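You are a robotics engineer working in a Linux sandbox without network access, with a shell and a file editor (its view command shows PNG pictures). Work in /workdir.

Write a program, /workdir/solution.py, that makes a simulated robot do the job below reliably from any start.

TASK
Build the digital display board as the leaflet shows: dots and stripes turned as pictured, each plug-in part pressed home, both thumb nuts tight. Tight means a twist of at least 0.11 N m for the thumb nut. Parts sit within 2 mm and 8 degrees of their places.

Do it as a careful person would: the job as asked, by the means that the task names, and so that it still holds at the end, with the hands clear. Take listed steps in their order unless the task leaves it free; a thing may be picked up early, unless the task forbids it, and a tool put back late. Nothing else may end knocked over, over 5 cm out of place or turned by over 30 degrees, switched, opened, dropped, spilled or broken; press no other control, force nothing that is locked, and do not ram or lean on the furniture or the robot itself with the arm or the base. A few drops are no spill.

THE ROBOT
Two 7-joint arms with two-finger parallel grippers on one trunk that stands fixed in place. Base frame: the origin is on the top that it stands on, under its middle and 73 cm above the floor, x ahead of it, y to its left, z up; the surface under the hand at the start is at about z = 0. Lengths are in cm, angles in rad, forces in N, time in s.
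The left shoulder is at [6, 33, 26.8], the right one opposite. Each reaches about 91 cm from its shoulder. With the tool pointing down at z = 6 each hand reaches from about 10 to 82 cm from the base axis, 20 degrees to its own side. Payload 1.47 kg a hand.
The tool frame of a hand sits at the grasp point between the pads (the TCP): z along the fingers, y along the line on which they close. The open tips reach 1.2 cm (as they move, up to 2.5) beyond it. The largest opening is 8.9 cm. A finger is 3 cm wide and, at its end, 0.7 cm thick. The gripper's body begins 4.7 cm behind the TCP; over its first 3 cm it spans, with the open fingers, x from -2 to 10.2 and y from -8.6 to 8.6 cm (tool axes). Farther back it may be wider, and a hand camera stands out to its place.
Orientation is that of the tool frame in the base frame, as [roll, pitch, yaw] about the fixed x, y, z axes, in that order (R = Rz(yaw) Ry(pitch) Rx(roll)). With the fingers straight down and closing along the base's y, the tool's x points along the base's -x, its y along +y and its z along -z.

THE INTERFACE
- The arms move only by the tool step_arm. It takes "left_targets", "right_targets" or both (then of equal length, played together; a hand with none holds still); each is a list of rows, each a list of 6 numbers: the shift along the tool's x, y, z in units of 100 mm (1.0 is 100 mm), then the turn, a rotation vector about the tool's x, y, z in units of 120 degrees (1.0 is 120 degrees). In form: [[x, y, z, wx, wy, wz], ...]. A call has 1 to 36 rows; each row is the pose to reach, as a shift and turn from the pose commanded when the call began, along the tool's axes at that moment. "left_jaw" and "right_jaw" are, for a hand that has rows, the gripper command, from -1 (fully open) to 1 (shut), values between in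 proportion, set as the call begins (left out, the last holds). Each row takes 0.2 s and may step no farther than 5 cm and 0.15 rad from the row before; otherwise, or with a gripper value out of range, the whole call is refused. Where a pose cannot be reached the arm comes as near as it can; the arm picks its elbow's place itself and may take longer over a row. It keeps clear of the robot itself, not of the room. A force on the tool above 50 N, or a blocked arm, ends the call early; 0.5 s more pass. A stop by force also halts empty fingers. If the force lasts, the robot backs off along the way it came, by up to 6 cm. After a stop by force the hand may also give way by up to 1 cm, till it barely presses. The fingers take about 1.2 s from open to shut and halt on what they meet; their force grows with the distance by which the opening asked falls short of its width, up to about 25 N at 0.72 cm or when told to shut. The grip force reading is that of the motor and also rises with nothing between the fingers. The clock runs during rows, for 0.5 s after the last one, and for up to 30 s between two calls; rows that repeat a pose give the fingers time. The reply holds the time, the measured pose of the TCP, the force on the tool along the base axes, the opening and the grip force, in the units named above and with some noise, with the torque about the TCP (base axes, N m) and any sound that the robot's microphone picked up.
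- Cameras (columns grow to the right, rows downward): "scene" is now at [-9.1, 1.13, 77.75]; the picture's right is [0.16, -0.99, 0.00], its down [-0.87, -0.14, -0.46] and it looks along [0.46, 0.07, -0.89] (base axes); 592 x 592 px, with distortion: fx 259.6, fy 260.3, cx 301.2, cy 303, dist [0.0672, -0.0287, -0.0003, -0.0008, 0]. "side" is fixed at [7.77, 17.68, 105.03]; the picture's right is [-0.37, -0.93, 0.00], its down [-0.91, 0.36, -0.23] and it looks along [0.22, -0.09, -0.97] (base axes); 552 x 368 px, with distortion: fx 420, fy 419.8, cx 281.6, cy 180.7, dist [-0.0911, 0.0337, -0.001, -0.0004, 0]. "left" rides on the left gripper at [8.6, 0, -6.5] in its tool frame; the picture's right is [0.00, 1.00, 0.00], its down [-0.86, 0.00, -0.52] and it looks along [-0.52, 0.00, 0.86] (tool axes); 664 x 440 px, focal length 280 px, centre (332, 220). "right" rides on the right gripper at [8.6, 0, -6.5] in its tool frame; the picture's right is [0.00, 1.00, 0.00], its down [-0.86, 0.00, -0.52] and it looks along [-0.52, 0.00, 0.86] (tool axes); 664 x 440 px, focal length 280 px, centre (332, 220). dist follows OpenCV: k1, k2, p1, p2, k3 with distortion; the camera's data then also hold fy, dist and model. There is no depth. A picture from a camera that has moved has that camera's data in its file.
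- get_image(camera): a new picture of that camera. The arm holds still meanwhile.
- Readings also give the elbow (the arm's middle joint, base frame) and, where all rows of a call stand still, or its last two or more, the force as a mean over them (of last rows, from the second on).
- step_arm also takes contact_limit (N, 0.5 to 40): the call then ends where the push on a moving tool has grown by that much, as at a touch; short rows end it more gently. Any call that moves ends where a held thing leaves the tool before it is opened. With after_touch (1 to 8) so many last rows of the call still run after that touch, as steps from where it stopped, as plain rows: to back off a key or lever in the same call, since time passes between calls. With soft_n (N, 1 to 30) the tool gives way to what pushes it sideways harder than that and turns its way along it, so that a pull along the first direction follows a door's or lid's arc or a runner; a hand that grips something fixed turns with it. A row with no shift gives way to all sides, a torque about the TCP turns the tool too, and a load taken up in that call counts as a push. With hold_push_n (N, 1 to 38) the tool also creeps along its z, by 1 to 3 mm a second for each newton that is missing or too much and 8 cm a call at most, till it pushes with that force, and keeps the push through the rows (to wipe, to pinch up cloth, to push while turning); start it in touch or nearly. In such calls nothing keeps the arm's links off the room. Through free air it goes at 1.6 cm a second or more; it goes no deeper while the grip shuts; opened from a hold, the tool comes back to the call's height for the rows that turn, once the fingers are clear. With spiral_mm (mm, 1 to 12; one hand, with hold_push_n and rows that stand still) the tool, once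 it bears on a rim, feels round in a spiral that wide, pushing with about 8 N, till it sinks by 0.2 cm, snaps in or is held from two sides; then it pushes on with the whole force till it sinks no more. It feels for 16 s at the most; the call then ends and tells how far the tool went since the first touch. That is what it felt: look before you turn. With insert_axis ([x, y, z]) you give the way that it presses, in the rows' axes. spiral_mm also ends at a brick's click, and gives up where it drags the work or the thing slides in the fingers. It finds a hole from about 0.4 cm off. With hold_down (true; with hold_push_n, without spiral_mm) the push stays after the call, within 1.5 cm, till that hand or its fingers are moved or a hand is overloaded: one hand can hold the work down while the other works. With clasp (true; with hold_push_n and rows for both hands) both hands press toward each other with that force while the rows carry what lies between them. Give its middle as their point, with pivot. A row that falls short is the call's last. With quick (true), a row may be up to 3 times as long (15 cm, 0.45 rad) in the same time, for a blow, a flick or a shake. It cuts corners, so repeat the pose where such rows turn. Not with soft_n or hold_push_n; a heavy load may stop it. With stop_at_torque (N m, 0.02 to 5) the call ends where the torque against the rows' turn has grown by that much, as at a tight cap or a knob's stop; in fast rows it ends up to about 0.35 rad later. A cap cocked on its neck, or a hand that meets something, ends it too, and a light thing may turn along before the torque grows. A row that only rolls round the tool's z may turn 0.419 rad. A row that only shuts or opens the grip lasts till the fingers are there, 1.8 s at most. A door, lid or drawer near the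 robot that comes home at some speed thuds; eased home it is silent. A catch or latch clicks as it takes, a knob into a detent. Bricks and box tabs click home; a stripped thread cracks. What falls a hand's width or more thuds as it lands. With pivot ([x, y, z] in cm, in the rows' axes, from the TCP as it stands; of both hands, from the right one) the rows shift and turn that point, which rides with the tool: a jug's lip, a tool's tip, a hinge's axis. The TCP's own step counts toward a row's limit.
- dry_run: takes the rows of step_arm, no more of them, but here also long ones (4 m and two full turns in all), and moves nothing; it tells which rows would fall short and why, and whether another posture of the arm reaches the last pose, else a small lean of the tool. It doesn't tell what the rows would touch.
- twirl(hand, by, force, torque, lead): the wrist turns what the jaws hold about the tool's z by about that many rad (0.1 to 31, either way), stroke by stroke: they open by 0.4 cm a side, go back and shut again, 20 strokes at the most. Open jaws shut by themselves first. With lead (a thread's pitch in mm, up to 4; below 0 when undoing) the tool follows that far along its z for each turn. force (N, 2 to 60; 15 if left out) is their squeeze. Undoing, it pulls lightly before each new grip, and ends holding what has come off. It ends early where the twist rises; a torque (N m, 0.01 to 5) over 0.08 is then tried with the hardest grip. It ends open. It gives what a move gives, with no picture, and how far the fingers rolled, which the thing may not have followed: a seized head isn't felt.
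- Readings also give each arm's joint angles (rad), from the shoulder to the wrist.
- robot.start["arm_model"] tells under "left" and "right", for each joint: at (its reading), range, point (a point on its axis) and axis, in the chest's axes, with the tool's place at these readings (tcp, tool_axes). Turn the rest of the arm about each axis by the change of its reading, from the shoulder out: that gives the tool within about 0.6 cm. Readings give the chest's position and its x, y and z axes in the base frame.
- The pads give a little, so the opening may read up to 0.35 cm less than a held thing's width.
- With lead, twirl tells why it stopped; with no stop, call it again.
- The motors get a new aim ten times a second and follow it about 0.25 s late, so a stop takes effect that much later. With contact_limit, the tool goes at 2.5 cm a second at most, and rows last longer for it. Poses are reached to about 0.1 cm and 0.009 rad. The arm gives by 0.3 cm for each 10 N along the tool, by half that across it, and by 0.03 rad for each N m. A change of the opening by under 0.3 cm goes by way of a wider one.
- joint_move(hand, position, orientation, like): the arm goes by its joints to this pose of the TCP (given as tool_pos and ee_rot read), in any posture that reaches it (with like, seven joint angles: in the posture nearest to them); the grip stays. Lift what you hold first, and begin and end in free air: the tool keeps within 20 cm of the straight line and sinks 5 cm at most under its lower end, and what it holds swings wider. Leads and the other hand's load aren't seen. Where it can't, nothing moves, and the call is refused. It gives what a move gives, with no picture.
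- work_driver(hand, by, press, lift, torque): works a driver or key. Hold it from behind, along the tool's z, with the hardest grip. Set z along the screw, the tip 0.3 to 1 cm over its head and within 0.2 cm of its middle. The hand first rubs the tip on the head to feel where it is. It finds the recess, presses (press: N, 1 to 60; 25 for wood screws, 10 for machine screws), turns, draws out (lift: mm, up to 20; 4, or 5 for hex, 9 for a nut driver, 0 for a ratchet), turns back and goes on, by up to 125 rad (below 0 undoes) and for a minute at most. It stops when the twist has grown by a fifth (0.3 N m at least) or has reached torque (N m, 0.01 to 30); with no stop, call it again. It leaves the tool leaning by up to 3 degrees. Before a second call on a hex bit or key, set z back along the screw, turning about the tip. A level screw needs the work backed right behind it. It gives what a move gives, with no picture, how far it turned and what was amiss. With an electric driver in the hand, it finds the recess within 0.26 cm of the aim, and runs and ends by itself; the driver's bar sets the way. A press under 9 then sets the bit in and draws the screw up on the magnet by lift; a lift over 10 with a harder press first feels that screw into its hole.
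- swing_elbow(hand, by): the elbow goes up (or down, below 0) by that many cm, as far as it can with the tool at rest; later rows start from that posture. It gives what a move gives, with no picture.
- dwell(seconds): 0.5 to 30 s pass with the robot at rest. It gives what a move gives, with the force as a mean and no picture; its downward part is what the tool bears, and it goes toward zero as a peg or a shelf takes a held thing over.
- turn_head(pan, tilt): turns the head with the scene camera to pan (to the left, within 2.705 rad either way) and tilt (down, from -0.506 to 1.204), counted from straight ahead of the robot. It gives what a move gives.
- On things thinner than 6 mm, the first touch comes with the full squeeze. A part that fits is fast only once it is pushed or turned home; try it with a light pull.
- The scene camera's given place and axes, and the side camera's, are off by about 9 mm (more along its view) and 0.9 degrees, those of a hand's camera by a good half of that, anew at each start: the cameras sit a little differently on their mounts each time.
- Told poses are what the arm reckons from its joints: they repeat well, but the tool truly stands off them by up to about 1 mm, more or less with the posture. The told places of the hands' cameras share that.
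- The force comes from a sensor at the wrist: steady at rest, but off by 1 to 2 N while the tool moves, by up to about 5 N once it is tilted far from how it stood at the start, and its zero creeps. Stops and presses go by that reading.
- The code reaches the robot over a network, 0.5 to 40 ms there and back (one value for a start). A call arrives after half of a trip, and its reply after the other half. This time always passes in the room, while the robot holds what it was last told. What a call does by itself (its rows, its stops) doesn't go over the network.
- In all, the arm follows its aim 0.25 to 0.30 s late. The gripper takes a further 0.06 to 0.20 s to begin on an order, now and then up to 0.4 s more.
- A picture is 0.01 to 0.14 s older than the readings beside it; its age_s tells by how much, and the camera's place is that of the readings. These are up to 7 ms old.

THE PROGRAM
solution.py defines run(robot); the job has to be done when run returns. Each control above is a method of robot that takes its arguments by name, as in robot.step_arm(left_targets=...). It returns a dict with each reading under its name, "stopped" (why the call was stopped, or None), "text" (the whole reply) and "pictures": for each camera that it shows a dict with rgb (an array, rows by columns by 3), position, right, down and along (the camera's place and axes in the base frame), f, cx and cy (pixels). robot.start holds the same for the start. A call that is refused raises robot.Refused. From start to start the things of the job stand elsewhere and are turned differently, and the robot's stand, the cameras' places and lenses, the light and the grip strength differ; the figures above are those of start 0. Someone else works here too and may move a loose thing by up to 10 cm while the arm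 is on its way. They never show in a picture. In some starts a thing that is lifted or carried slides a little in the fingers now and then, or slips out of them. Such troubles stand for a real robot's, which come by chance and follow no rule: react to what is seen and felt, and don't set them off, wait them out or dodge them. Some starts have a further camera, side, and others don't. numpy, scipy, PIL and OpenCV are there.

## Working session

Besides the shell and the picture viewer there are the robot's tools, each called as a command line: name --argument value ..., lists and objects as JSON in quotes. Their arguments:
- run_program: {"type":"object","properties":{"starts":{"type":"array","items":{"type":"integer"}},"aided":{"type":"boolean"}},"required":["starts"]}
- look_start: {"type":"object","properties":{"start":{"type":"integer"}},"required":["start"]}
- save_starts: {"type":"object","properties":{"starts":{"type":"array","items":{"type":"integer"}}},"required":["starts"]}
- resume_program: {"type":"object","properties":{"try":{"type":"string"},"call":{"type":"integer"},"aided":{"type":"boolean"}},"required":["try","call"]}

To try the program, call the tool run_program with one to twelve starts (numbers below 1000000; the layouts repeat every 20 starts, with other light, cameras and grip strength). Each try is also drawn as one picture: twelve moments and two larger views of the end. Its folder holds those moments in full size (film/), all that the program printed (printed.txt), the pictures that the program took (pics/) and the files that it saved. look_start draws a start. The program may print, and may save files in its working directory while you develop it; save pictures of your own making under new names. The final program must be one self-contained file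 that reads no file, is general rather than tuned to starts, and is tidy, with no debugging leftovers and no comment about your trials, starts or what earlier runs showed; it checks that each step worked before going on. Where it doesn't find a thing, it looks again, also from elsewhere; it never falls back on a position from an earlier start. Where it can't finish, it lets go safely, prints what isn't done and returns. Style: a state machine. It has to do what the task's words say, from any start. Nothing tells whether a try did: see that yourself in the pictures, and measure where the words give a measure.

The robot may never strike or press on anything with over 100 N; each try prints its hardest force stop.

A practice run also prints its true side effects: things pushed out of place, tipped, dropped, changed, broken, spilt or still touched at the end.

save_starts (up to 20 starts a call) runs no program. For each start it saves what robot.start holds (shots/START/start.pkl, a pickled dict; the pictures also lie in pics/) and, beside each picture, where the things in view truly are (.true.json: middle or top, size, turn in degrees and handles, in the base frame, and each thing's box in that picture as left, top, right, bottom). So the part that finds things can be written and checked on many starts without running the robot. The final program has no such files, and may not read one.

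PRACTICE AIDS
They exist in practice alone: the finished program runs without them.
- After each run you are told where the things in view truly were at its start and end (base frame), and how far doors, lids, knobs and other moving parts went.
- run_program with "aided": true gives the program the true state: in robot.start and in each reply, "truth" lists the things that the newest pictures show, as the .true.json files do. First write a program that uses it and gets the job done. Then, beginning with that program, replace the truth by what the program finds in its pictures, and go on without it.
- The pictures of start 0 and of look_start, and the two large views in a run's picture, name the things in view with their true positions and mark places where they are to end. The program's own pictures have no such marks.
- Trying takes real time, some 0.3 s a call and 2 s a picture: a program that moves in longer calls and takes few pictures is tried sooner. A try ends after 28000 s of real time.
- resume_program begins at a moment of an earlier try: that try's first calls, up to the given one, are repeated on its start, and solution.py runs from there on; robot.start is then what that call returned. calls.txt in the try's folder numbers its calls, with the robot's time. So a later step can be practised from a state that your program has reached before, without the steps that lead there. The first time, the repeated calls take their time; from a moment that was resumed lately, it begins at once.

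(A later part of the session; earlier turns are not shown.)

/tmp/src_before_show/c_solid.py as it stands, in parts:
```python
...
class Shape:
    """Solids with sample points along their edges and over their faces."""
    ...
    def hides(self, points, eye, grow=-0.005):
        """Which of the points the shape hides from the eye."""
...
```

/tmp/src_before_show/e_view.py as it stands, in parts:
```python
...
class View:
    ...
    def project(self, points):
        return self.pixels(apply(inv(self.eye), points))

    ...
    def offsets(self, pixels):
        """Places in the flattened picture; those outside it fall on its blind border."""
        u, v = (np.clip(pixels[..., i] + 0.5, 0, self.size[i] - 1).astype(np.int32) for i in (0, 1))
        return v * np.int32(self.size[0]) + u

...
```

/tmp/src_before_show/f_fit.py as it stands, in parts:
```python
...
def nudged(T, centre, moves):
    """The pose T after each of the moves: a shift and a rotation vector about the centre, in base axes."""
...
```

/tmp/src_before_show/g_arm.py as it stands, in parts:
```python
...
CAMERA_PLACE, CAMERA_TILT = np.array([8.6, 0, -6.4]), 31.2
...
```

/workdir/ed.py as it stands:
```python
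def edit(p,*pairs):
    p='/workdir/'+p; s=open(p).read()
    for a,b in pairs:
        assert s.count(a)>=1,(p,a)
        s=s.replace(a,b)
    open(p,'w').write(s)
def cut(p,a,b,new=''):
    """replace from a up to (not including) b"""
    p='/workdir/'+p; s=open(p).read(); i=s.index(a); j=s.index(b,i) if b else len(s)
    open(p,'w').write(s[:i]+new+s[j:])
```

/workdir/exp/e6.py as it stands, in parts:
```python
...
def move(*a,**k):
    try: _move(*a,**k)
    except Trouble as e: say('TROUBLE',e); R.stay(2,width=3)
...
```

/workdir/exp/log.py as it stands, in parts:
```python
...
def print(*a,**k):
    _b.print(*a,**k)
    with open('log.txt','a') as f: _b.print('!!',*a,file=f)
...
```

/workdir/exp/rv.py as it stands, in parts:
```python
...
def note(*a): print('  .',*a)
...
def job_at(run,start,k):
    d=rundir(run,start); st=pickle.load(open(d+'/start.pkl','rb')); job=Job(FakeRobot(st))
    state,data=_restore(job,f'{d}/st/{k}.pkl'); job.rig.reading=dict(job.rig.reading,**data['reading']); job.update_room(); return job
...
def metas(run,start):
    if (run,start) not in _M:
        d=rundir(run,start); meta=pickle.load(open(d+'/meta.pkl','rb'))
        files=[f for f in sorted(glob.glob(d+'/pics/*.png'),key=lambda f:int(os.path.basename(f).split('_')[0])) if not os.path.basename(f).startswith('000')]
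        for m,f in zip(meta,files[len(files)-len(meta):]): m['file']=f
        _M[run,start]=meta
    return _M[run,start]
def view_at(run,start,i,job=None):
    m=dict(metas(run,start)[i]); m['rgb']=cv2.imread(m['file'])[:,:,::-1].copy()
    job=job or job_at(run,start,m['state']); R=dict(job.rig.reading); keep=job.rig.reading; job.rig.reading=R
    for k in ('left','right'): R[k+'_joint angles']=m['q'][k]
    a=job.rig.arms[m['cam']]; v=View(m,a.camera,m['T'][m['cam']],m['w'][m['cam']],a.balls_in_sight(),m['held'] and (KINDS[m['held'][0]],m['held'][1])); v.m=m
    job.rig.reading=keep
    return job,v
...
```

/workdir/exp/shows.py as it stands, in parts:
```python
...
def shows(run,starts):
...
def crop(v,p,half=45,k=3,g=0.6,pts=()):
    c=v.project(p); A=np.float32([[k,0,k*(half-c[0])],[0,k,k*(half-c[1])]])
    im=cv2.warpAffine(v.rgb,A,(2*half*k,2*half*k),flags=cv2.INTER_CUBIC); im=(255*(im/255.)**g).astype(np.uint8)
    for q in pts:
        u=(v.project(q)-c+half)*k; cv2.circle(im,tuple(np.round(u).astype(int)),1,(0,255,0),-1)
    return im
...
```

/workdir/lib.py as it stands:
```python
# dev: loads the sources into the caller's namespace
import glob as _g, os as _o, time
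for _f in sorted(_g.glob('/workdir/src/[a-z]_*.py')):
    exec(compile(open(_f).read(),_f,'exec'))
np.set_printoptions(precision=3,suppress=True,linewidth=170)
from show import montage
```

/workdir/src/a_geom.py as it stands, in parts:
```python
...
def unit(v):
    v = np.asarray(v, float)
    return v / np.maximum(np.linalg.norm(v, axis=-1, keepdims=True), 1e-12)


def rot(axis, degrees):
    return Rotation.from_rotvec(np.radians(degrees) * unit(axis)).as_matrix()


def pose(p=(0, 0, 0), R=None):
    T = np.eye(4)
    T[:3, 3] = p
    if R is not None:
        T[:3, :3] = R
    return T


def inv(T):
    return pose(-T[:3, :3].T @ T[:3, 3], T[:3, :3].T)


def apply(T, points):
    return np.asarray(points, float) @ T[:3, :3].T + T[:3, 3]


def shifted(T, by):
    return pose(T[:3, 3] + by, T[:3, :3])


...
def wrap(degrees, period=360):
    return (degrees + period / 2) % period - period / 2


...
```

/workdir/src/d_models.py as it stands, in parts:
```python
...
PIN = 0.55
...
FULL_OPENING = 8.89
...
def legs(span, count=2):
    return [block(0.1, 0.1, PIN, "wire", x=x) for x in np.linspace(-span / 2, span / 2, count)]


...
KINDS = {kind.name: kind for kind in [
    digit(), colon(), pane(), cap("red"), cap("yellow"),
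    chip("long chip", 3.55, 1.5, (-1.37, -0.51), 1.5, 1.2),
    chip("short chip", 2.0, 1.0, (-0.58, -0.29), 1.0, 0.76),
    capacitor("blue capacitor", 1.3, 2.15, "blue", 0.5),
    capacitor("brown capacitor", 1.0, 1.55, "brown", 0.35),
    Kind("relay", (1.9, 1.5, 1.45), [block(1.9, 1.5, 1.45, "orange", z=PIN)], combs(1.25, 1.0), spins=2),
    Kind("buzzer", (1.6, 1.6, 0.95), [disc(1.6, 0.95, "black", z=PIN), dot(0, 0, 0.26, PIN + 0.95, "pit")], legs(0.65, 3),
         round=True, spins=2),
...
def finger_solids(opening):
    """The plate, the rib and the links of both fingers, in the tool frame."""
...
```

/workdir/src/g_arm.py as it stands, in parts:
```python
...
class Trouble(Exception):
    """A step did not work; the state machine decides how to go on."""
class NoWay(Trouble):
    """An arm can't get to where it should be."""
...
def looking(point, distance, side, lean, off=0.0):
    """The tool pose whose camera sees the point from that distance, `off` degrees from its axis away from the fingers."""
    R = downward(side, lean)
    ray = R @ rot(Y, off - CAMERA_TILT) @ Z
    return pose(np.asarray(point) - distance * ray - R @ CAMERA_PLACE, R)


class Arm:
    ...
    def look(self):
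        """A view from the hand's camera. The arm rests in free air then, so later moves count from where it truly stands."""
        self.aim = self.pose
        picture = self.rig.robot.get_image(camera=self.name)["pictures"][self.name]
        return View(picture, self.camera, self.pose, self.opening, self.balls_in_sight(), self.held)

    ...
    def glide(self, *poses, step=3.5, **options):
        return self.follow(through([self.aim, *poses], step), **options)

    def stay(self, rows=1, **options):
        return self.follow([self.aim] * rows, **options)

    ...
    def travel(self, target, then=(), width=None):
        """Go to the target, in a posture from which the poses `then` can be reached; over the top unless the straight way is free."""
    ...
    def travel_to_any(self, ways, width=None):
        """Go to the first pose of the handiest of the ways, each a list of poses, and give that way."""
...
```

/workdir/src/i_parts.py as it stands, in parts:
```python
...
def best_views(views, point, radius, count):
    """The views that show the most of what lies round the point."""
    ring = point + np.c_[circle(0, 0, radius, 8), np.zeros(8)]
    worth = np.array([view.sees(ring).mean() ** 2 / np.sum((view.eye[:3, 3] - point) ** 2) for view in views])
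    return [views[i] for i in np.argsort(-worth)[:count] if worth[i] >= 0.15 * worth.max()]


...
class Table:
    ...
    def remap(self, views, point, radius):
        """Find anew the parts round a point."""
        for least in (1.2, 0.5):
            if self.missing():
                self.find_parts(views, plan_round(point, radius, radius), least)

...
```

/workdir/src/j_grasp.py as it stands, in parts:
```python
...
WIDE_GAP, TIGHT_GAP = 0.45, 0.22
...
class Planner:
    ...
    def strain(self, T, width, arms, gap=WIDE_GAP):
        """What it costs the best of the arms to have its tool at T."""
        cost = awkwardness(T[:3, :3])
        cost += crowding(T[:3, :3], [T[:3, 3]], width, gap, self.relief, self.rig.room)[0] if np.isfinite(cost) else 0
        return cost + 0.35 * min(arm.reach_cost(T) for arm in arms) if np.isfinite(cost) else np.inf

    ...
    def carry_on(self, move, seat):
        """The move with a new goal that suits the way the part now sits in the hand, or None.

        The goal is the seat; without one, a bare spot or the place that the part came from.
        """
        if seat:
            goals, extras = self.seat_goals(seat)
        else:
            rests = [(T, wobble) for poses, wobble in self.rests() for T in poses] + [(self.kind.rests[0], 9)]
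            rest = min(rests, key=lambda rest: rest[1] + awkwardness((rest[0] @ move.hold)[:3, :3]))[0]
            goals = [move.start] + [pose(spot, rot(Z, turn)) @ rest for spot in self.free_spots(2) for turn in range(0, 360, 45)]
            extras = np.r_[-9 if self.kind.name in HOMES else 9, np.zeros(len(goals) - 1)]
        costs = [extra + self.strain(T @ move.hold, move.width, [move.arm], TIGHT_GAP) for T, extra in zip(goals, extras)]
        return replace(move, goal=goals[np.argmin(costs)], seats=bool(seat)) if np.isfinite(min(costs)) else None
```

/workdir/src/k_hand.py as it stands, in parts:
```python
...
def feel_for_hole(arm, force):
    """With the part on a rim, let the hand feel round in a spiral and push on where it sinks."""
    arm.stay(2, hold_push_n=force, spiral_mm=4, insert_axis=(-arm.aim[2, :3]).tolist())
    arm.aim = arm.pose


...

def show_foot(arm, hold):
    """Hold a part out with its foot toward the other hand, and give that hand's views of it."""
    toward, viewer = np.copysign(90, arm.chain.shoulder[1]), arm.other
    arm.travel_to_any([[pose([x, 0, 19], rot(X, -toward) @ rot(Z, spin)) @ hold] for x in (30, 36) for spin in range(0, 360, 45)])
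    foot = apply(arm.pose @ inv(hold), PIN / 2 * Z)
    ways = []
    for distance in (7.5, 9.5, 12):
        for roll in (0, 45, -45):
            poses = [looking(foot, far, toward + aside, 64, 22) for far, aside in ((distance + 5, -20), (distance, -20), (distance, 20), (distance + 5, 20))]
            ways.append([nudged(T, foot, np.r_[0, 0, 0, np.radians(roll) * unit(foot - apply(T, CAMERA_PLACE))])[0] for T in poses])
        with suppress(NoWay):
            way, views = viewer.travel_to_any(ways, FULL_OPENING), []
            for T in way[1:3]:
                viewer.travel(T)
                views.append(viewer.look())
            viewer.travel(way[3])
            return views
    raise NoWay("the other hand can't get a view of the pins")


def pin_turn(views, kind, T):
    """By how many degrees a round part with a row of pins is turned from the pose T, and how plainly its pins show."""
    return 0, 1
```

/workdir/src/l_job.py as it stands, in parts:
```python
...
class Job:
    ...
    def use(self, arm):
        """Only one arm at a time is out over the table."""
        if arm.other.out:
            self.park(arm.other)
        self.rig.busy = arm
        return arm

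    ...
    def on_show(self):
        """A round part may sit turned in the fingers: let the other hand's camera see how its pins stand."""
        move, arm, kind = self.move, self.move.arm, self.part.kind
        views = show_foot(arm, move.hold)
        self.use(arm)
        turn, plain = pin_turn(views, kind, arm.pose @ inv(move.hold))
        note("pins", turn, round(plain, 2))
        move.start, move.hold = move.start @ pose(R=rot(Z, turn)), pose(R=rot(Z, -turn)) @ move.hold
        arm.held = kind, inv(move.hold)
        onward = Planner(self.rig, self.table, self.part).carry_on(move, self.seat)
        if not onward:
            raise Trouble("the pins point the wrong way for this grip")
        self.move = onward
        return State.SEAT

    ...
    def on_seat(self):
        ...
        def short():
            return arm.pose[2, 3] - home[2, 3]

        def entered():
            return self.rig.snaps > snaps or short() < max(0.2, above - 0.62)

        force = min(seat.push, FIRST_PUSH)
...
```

View /workdir/v/m.png

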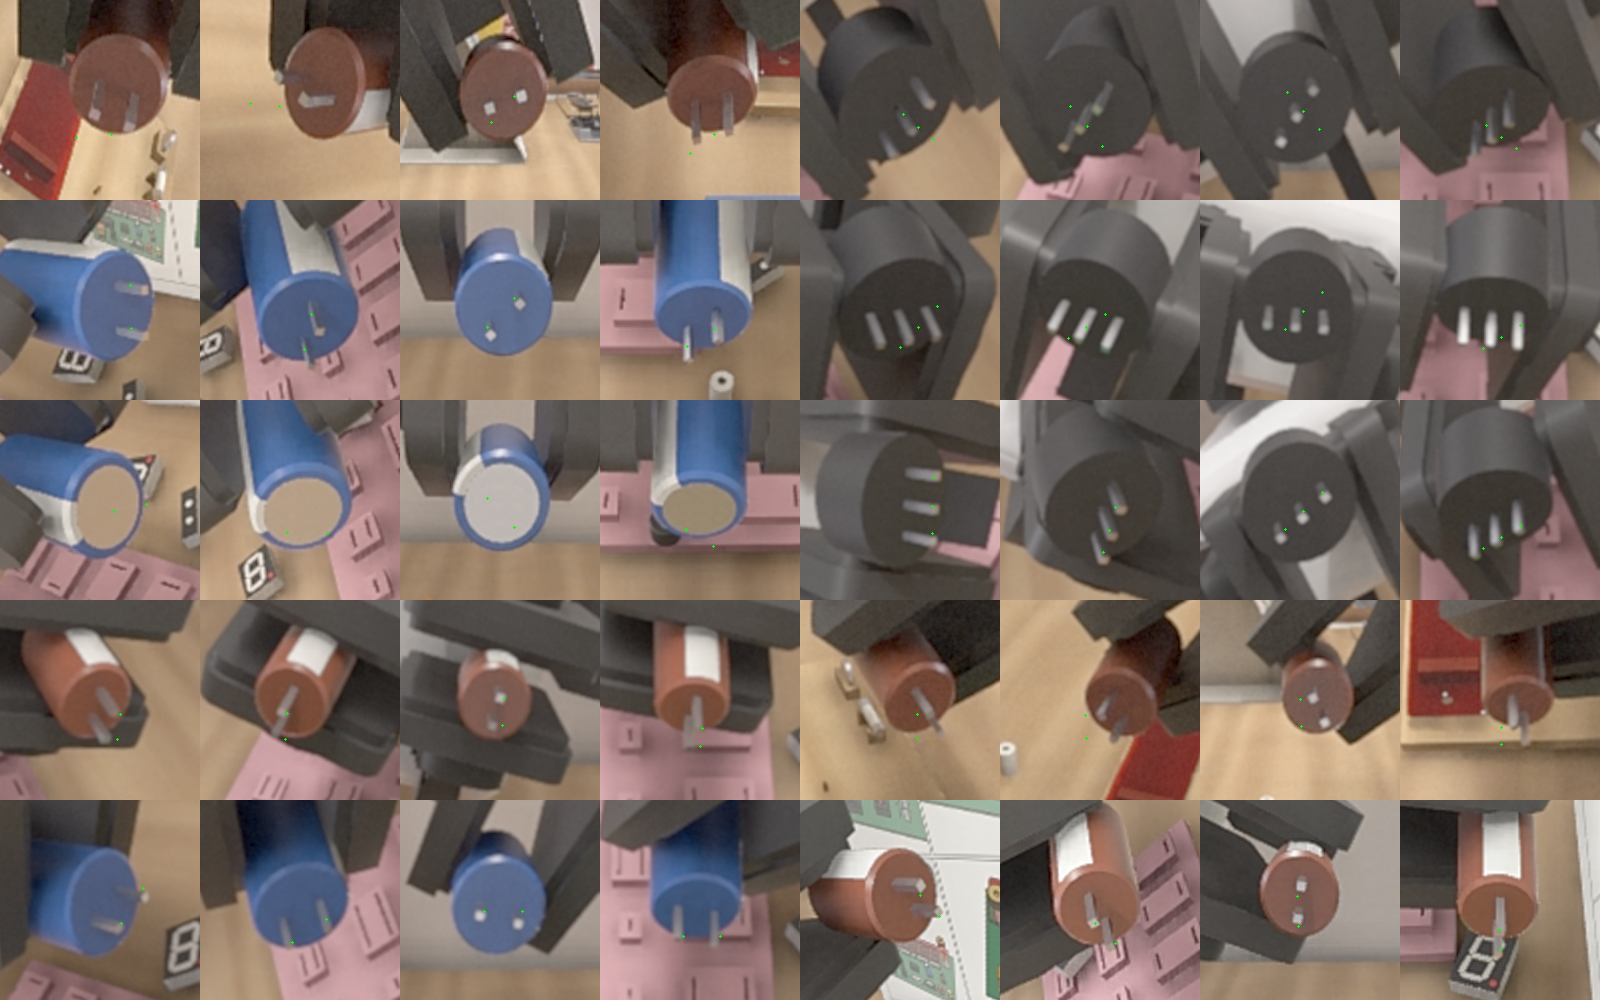

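```bash
cd /workdir && cat > exp/t_pins.py <<'EOF'
from rv import *
from shows import crop
class V(View):
    eye=property(lambda s:s._eye)
    def __init__(s,rgb,eye,f,c):
        s.rgb=rgb; s._eye=eye; s.smooth=cv2.GaussianBlur(rgb,(0,0),.7); s.camera=type('C',(),dict(focal=f,centre=c)); s.size=np.array(rgb.shape[1::-1]); s.blocked=np.zeros(rgb.shape[:2],bool)
def load(f='/tmp/shows.pkl'):
    S=pickle.load(open(f,'rb'))
    for x in S: x['kind']=KINDS[x['kind']]; x['views']=[V(*v) for v in x['views']]
    return S
def pin_tips(view, kind, T):
    step, n = 0.02, 55
    grid = step * np.stack(np.meshgrid(*[np.arange(-n, n + 1)] * 2, [0]), -1)[:, :, 0]
    grey = cv2.remap(np.log(view.rgb.astype(np.float32) + 15).mean(2), view.project(apply(T, grid)).astype(np.float32), None, cv2.INTER_CUBIC)
    spots = cv2.GaussianBlur(grey, (0, 0), 1.5)
    spots = spots - cv2.morphologyEx(spots, cv2.MORPH_OPEN, np.ones((11,11),np.uint8))
    spots = cv2.GaussianBlur(spots, (0, 0), 1.2) - cv2.GaussianBlur(spots, (0, 0), 4)
    spots = np.sqrt(np.maximum(spots, 0))
    turns = np.arange(-90, 90)
    fits = []
    for turn in turns:
        tips = [rot(Z, turn) @ pin.corners.mean(0) / step for pin in kind.pins]
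        fit = np.prod([cv2.warpAffine(spots, np.c_[np.eye(2), -tip[:2]], spots.shape) for tip in tips], 0) ** (2 / len(tips))
        fits.append(fit * np.exp(-np.sum(grid ** 2, 2) / 1.0))
    k, i, j = np.unravel_index(np.argmax(fits), np.shape(fits))
    return turns[k], grid[i, j], fits[k][i, j]
if __name__=='__main__':
    S=load(); ims=[]
    for x in S:
        t=time.time(); v=x['views'][2]; turn,shift,score=pin_tips(v,x['kind'],x['T'])
        T=x['T']@pose(shift,rot(Z,turn)); d=(inv(x['tool'])@T-inv(x['tool'])@x['T'])[:3,3]
        print(x['s'],x['k'],x['kind'].name,turn,'tool',d.round(2),round(score,3),round(time.time()-t,2))
        ims.append(crop(v,apply(x['T'],[0,0,.3]),35,4,pts=[apply(T,p.corners.mean(0)*[1,1,0]) for p in x['kind'].pins]))
    cv2.imwrite('v/m.png',np.vstack([np.hstack(ims[i:i+5]) for i in range(0,20,5)])[:,:,::-1])
EOF
./py exp/t_pins.py
```

```text
29 13 brown capacitor 27 tool [ 0.04 -0.07 -0.02] 0.411 0.09
29 21 blue capacitor 0 tool [0.04 0.06 0.07] 0.281 0.08
29 28 blue capacitor 81 tool [-0.16 -0.42 -0.4 ] 0.122 0.08
30 8 brown capacitor 13 tool [0.1  0.03 0.  ] 0.275 0.08
30 15 blue capacitor 11 tool [-0.1   0.01  0.06] 0.35 0.08
30 22 buzzer 78 tool [ 0.01 -0.1   0.  ] 0.305 0.11
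30 30 buzzer 48 tool [ 0.2  -0.05  0.  ] 0.287 0.11
30 37 buzzer 2 tool [ 0.05 -0.05 -0.01] 0.351 0.11
31 44 brown capacitor -26 tool [ 0.16 -0.16 -0.09] 0.398 0.08
32 13 brown capacitor 7 tool [ 0.03 -0.1  -0.01] 0.394 0.09
32 20 blue capacitor 10 tool [ 0.02  0.03 -0.01] 0.277 0.08
32 31 buzzer 0 tool [ 0.06 -0.    0.02] 0.381 0.12
33 8 brown capacitor -6 tool [-0.06  0.13  0.03] 0.406 0.08
33 15 blue capacitor 19 tool [0.01 0.03 0.03] 0.239 0.08
33 23 buzzer -48 tool [0.04 0.02 0.  ] 0.339 0.12
33 34 buzzer -12 tool [-0.1   0.03  0.01] 0.392 0.11
34 13 brown capacitor -7 tool [-0.07 -0.11  0.04] 0.351 0.08
34 20 blue capacitor -9 tool [ 0.02 -0.16 -0.01] 0.253 0.09
34 27 buzzer -43 tool [ 0.05 -0.15  0.  ] 0.342 0.12
34 35 buzzer 14 tool [0.05 0.09 0.04] 0.379 0.12
```

View /workdir/v/m.png

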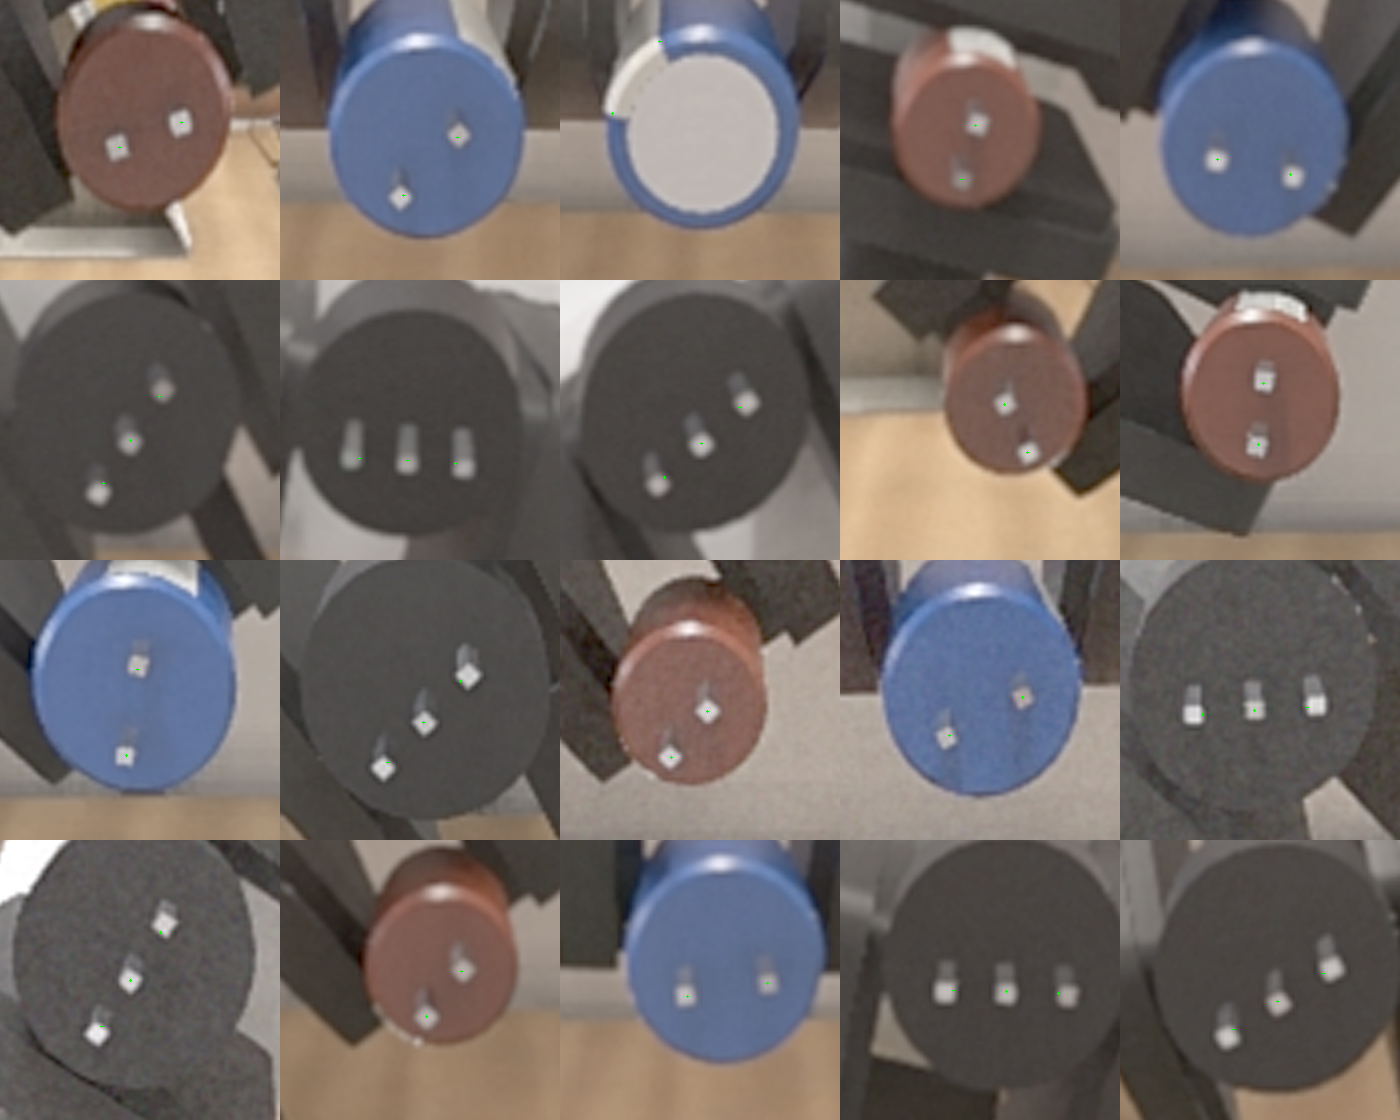

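```bash
cd /workdir && cat > /tmp/e4.py <<'EOF'
import sys; sys.path.insert(0,'/workdir')
from ed import *
edit('src/d_models.py',("legs(0.65, 3)","legs(0.7, 3)"))
edit('src/k_hand.py',('''    arm.stay(2, hold_push_n=force, spiral_mm=4, insert_axis=(-arm.aim[2, :3]).tolist())
    arm.aim = arm.pose
''','''    if not arm.stay(2, hold_push_n=force, spiral_mm=4, insert_axis=(-arm.aim[2, :3]).tolist()):
        arm.glide(shifted(arm.aim, 1.2 * Z), rest=2)
        arm.aim = arm.pose
'''))
cut('src/k_hand.py',"def show_foot(",None,'''def show_foot(arm, hold, with_sides):
    """Hold a part out with its foot toward the other hand. Gives two views of it from end on, then those of its sides."""
    toward, viewer = np.copysign(90, arm.chain.shoulder[1]), arm.other
    arm.travel_to_any([[pose([x, 0, 19], rot(X, -toward) @ rot(Z, spin)) @ hold] for x in (30, 36) for spin in range(0, 360, 45)])
    foot = (arm.pose @ inv(hold))[:3, 3]

    def eye(distance, aside, above, roll):
        T = looking(foot, distance, toward + aside, 99 - above, 22)
        return nudged(T, foot, np.r_[0, 0, 0, np.radians(roll) * unit(foot - apply(T, CAMERA_PLACE))])[0]

    for near in (7, 9, 11):
        ways = [[eye(distance, aside, 13, roll) for distance, aside in ((near + 5, 0), (near, -5), (near, 5))] for roll in (0, 45, -45)]
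        with suppress(NoWay):
            way = viewer.travel_to_any(ways, FULL_OPENING)
            break
    else:
        raise NoWay("the other hand can't get a view of the pins")
    views = []
    for T in way[1:]:
        viewer.travel(T)
        views.append(viewer.look())
    for aside, above in ((30, 18), (0, 40), (-30, 18)) * with_sides:
        with suppress(NoWay):
            viewer.travel_to_any([[eye(near + 1.5, aside, above, roll)] for roll in (0, 45, -45)])
            views.append(viewer.look())
    viewer.travel(way[0])
    return views


def pin_tips(view, kind, T):
    """From end on the pins are bright spots: by how many degrees and how far they are off the pose T, and how plain they are."""
    step, turns = 0.02, np.arange(-90, 90)
    grid = step * np.stack(np.meshgrid(*[np.arange(-55, 56)] * 2, [0]), -1)[:, :, 0]
    grey = cv2.remap(np.log(view.rgb.astype(np.float32) + 15).mean(2), view.project(apply(T, grid)).astype(np.float32), None, cv2.INTER_CUBIC)
    spots = cv2.morphologyEx(cv2.GaussianBlur(grey, (0, 0), 1.5), cv2.MORPH_TOPHAT, np.ones((11, 11), np.uint8))
    spots = np.maximum(cv2.GaussianBlur(spots, (0, 0), 1.2) - cv2.GaussianBlur(spots, (0, 0), 4), 0)
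    fits = []
    for turn in turns:
        tips = [rot(Z, turn)[:2] @ pin.corners.mean(0) / step for pin in kind.pins]
        fits.append(np.prod([cv2.warpAffine(spots, np.c_[np.eye(2), -tip], spots.shape) for tip in tips], 0) ** (1 / len(tips)))
    fits = fits * np.exp(-np.sum(grid ** 2, 2))
    k, i, j = np.unravel_index(fits.argmax(), fits.shape)
    return turns[k], grid[i, j], fits[k, i, j]


def stripe_shows(views, kind, T, arm):
    """How much speaks for a capacitor's stripe being on the side where the pose T has it."""
    line = np.array([[-kind.half[0], y, z] for y in (-0.06, 0.06) for z in np.linspace(PIN + 0.15, PIN + 0.8 * kind.size[2], 8)])
    line, base = apply(T, line), apply(T, [[0, y, PIN] for y in (-0.3, -0.2, 0.2, 0.3)])
    fingers, total = Shape(finger_solids(arm.opening)), 0.0
    for view in views:
        pale = np.log(view.smooth.min(2).ravel() + 15.0)
        paler = pale[view.offsets(view.project(line))] - np.median(pale[view.offsets(view.project(base))])
        facing = np.maximum(0, unit(view.eye[:3, 3] - line) @ -T[:3, 0] - 0.2)
        hidden = fingers.hides(apply(inv(arm.pose), line), apply(inv(arm.pose), view.eye[:3, 3]), 0.08)
        total += np.sum(facing * ~hidden * np.clip(paler - 0.5, -0.5, 0.5))
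    return total


def turn_in_hand(views, kind, T, arm):
    """By how many degrees a round part that the arm holds is turned from the pose T; None if its pins don't show."""
    turns, shifts, plain = zip(*[pin_tips(view, kind, T) for view in views[:2]])
    note("pins", turns, np.round(shifts, 2).tolist(), np.round(plain, 2))
    apart = wrap(turns[1] - turns[0], 180)
    if max(plain) < 0.17 or (abs(apart) > 10 and max(plain) < 1.5 * min(plain)):
        return None
    turn = turns[np.argmax(plain)] if abs(apart) > 10 else turns[0] + apart / 2
    if kind.spins == 1:
        here, opposite = (stripe_shows(views, kind, T @ pose(shifts[np.argmax(plain)], rot(Z, turn + side)), arm) for side in (0, 180))
        note("stripe", round(here, 1), round(opposite, 1))
        turn += 180 * (opposite > here + 0.5)
    return turn
''')
edit('src/l_job.py',
("""        views = show_foot(arm, move.hold)
        self.use(arm)
        turn, plain = pin_turn(views, kind, arm.pose @ inv(move.hold))
        note("pins", turn, round(plain, 2))
""","""        views = show_foot(arm, move.hold, kind.spins == 1)
        self.use(arm)
        turn = turn_in_hand(views, kind, arm.pose @ inv(move.hold), arm)
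        if turn is None:
            raise Trouble("the pins don't show where they should be")
"""),
("""            return self.rig.snaps > snaps or short() < max(0.2, above - 0.62)
""","""            return self.rig.snaps > snaps or (short() < np.clip(above - 0.62, 0.2, 0.6) and np.hypot(*(arm.pose - home)[:2, 3]) < 0.5)
"""))
edit('src/j_grasp.py',("self.strain(T @ move.hold, move.width, [move.arm], TIGHT_GAP) for T, extra in zip(goals, extras)]","self.strain(shifted(T @ move.hold, 0.15 * Z), move.width, [move.arm], TIGHT_GAP) for T, extra in zip(goals, extras)]"))
EOF
python3 /tmp/e4.py; cat > /tmp/t.py <<'EOF'
from rv import *
from t_pins import load
for x in load():
    arm=type('A',(),dict(pose=x['tool'],opening=x['w'])); v=x['views']
    print(x['s'],x['k'],x['kind'].name[:5],end=' '); lib.note=lambda *a: print(*a,end=' ')
    print('->',turn_in_hand([v[2],v[2],v[0],v[1],v[3]],x['kind'],x['T'],arm))
EOF
./py /tmp/t.py | sed 's/np.int64//g' | cut -c1-170; ./py exp/see.py 24:29:39 24:29:40 24:29:41 24:29:48 24:29:49 24:29:50 -w 6 2>&1 | tail -3; grep -n "pic 3[6-9]\|pic 4[0-2]\|pic 4[7-9]\|pic 5[0-2]\|^\[2[4-8]\]\|^\[3[2-6]\]" runs/024_start29/log.txt | cut -c1-60 | tr '\n' ';'; head -30 exp/see.py
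```

```text
29 13 brown pins ((27), (27)) [[-0.08, 0.02, 0.0], [-0.08, 0.02, 0.0]] [0.41 0.41] stripe 0.3 0.0 -> 27.0
29 21 blue  pins ((0), (0)) [[0.02, -0.1, 0.0], [0.02, -0.1, 0.0]] [0.28 0.28] stripe 0.6 0.0 -> 0.0
29 28 blue  pins ((81), (81)) [[-0.6, -0.02, 0.0], [-0.6, -0.02, 0.0]] [0.12 0.12] -> None
30 8 brown pins ((13), (13)) [[0.0, 0.1, 0.0], [0.0, 0.1, 0.0]] [0.28 0.28] stripe 3.8 0.0 -> 13.0
30 15 blue  pins ((11), (11)) [[0.06, -0.1, 0.0], [0.06, -0.1, 0.0]] [0.35 0.35] stripe 0.0 -0.5 -> 11.0
30 22 buzze pins ((77), (77)) [[-0.02, 0.12, 0.0], [-0.02, 0.12, 0.0]] [0.42 0.42] -> 77.0
30 30 buzze pins ((51), (51)) [[-0.2, 0.06, 0.0], [-0.2, 0.06, 0.0]] [0.4 0.4] -> 51.0
30 37 buzze pins ((3), (3)) [[-0.06, 0.04, 0.0], [-0.06, 0.04, 0.0]] [0.49 0.49] -> 3.0
31 44 brown pins ((-26), (-26)) [[0.02, 0.24, 0.0], [0.02, 0.24, 0.0]] [0.4 0.4] stripe 0.0 -2.9 -> -26.0
32 13 brown pins ((7), (7)) [[-0.1, -0.02, 0.0], [-0.1, -0.02, 0.0]] [0.39 0.39] stripe 3.5 0.0 -> 7.0
32 20 blue  pins ((10), (10)) [[0.0, 0.04, 0.0], [0.0, 0.04, 0.0]] [0.28 0.28] stripe 1.4 0.0 -> 10.0
32 31 buzze pins ((0), (0)) [[-0.02, 0.06, 0.0], [-0.02, 0.06, 0.0]] [0.54 0.54] -> 0.0
33 8 brown pins ((-6), (-6)) [[-0.14, 0.04, 0.0], [-0.14, 0.04, 0.0]] [0.41 0.41] stripe 0.0 -3.2 -> -6.0
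33 15 blue  pins ((19), (19)) [[0.0, -0.04, 0.0], [0.0, -0.04, 0.0]] [0.24 0.24] stripe -0.3 0.0 -> 19.0
33 23 buzze pins ((-48), (-48)) [[0.04, -0.02, 0.0], [0.04, -0.02, 0.0]] [0.49 0.49] -> -48.0
33 34 buzze pins ((-13), (-13)) [[0.0, -0.1, 0.0], [0.0, -0.1, 0.0]] [0.54 0.54] -> -13.0
34 13 brown pins ((-7), (-7)) [[0.1, 0.1, 0.0], [0.1, 0.1, 0.0]] [0.35 0.35] stripe 0.0 -2.9 -> -7.0
34 20 blue  pins ((-9), (-9)) [[0.16, -0.02, 0.0], [0.16, -0.02, 0.0]] [0.25 0.25] stripe 0.0 -0.1 -> -9.0
34 27 buzze pins ((-43), (-43)) [[-0.1, 0.12, 0.0], [-0.1, 0.12, 0.0]] [0.48 0.48] -> -43.0
34 35 buzze pins ((13), (13)) [[0.04, 0.1, 0.0], [0.04, 0.1, 0.0]] [0.52 0.52] -> 13.0
172:   #137 pic 36 right e=[-0.02 -0.06 -0.04] [ 0 -2  5];175:   #140 pic 37 right e=[ 0.06 -0.    0.01] [-2  2 -9];177:   #142 pic 38 right e=[-0.04  0.06  0.02] [5 2 6];190:[24] call 150 CHOOSE blue capacitor ;191:[25] call 150 INSPECT blue capacitor ;197:   #155 pic 39 left e=[-0.01  0.01  0.01] [1 0 0];201:   #159 pic 40 left e=[-0.02  0.02 -0.02] [-1  2 -2];203:[26] call 159 PLAN blue capacitor ;204:[27] call 159 PICK blue capacitor left cost 9.1 w 1.3 ga;210:   #165 pic 41 left e=[ 0.04 -0.03  0.02] [-1 -1  1];215:[28] call 168 SHOW blue capacitor ;226:   #177 pic 42 right e=[ 0.07  0.03 -0.01] [ 4 -4  1];250:   #196 pic 47 left e=[-0.01 -0.03 -0.04] [-7 -3  1];261:[32] call 202 RECOVER blue capacitor ;263:[33] call 203 CHOOSE blue capacitor ;264:[34] call 203 SEARCH blue capacitor ;266:   #205 pic 48 left e=[-0.01  0.03  0.03] [-1  0 -3];268:   #207 pic 49 left e=[-0.04  0.02  0.03] [-3  0  5];269:[35] call 207 CHOOSE blue capacitor ;270:[36] call 207 SEARCH blue capacitor ;273:   #209 pic 50 left e=[ 0.02 -0.03  0.09] [ 5 -2 -4];275:   #211 pic 51 left e=[0.01 0.02 0.05] [2 0 4];280:   #213 pic 52 left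 e=[ 0.05 -0.08 -0.  ] [ 2  3 -1];from rv import *
import sys,argparse
a=argparse.ArgumentParser(); a.add_argument('p',nargs='+'); a.add_argument('-k',type=int,default=3); a.add_argument('-w',type=int,default=100); a.add_argument('-c',type=int,default=2); a.add_argument('-n',action='store_true'); a.add_argument('-g',type=float,default=.7); a.add_argument('-a')
a=a.parse_args(); ims=[]
for p in a.p:
    run,start,i=map(int,p.split(':')); job,v=view_at(run,start,i)
    items=[t for t in job.table.things() if t[0] is not LEAFLET]+([(v.held[0].shape,v.tool@v.held[1])] if v.held else [])
    c=np.array([float(x) for x in a.a.split(',')]) if a.a else apply(v.tool@v.held[1],v.held[0].middle) if v.held else job.part.middle if job.part else apply(v.tool,[0,0,4])
    im=overlay(v,[] if a.n else items,a.k,c,a.w,a.g); cv2.putText(im,p,(4,16),0,.5,(0,255,255),1); ims.append(im)
montage(ims,'v/m.png',a.c,1,False)
```

```bash
cd /workdir && grep -n "INSPECT brown\|  . review brown" -A0 runs/024_start31/log.txt | tail -3 | cut -c1-100; ./py - <<'EOF'
from rv import *
from shows import crop
ims=[]
for s,ii,p in ((29,(39,40,41),[31,38.2,.6]),(29,(48,49),[27,-6.4,3.3])):
    for i in ii:
        job,v=view_at(24,s,i); ims.append(crop(v,np.array(p,float),50,3,.8))
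M=metas(24,31); job=job_at(24,31,4)
for p in ([37.3,33.9,2.5],[30.5,27.7,1.9]):
    V=[view_at(24,31,i,job)[1] for i in range(0,10)]
    for v in best_views(V,np.array(p),1,3)[:3 if p[0]>31 else 2]: ims.append(crop(v,np.array(p),37,4,.8)[:296,:296]); ims[-1]=cv2.resize(ims[-1],(300,300))
cv2.imwrite('v/m.png',np.vstack([np.hstack(ims[:5]),np.hstack(ims[5:10])])[:,:,::-1])
EOF
```

```text
228:[41] call 173 INSPECT brown capacitor 
--
234:  . review brown capacitor -> brown capacitor [ 20.54 -16.95   0.5 ] up 0.00 yaw 179 m 3.6 s 0.4
```

View /workdir/v/m.png

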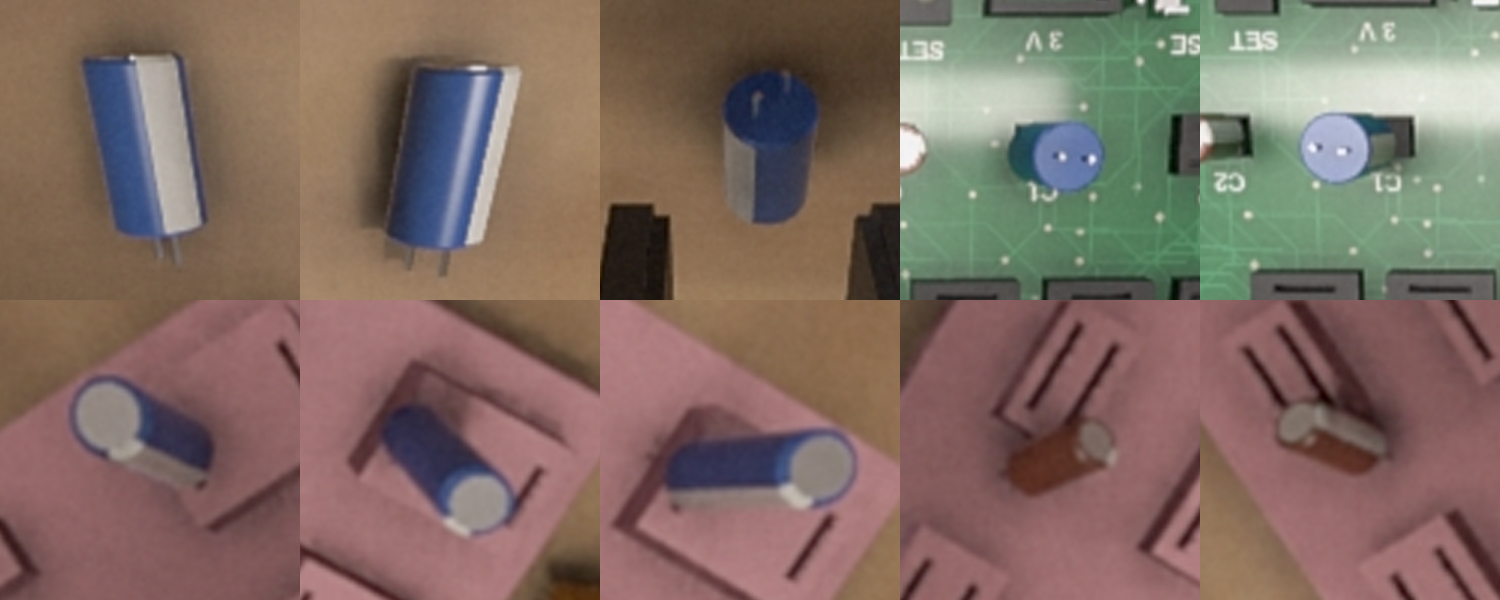

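```bash
cd /workdir; ls; wc -l src/*.py; cat mk.sh; cat exp/o.py
```

```text
dev.py
ed.py
exp
lg.sh
lib.py
mk.sh
ortho.py
par.sh
pics
py
runs
shots
show.py
solution.py
src
start0
truth.py
v
    72 src/a_geom.py
    88 src/b_kin.py
   139 src/c_solid.py
   257 src/d_models.py
   246 src/e_view.py
   185 src/f_fit.py
   326 src/g_arm.py
    73 src/h_scene.py
   340 src/i_parts.py
   292 src/j_grasp.py
   142 src/k_hand.py
   460 src/l_job.py
  2620 total
#!/bin/bash
cat src/[a-z]_*.py exp/log.py "$@" > solution.py
_first=['brown capacitor','blue capacitor','buzzer','relay','cell','red cap','yellow cap','left spacer','right spacer','pane','left nut','right nut','fuse']
SEATS.sort(key=lambda s:_first.index(s.label) if s.label in _first else 99)
STOP_AFTER='fuse'
_cb=Job.check_board
def _off(job,views):
    _cb(job,views)
    if job.rig.robot.tag in ('SEAT relay','SEAT cell','SEAT red cap','SEAT left spacer','SEAT pane','SEAT left nut') and job.setbacks<1:
        job.table.fixtures[BOARD]=shifted(job.table.board,[0.27,0.12,0]); note('OFFSET')
Job.check_board=_off
_sf=show_foot
def show_foot(arm,hold):
    views=_sf(arm,hold)
    foot=apply(arm.pose@inv(hold),PIN/2*Z); toward=np.copysign(90,arm.chain.shoulder[1])
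    with suppress(NoWay):
        for lean,aside in ((84,0),(48,0)):
            arm.other.travel(looking(foot,8,toward+aside,lean,22)); arm.other.look()
        arm.other.travel(looking(foot,13,toward,64,22))
    return views
```

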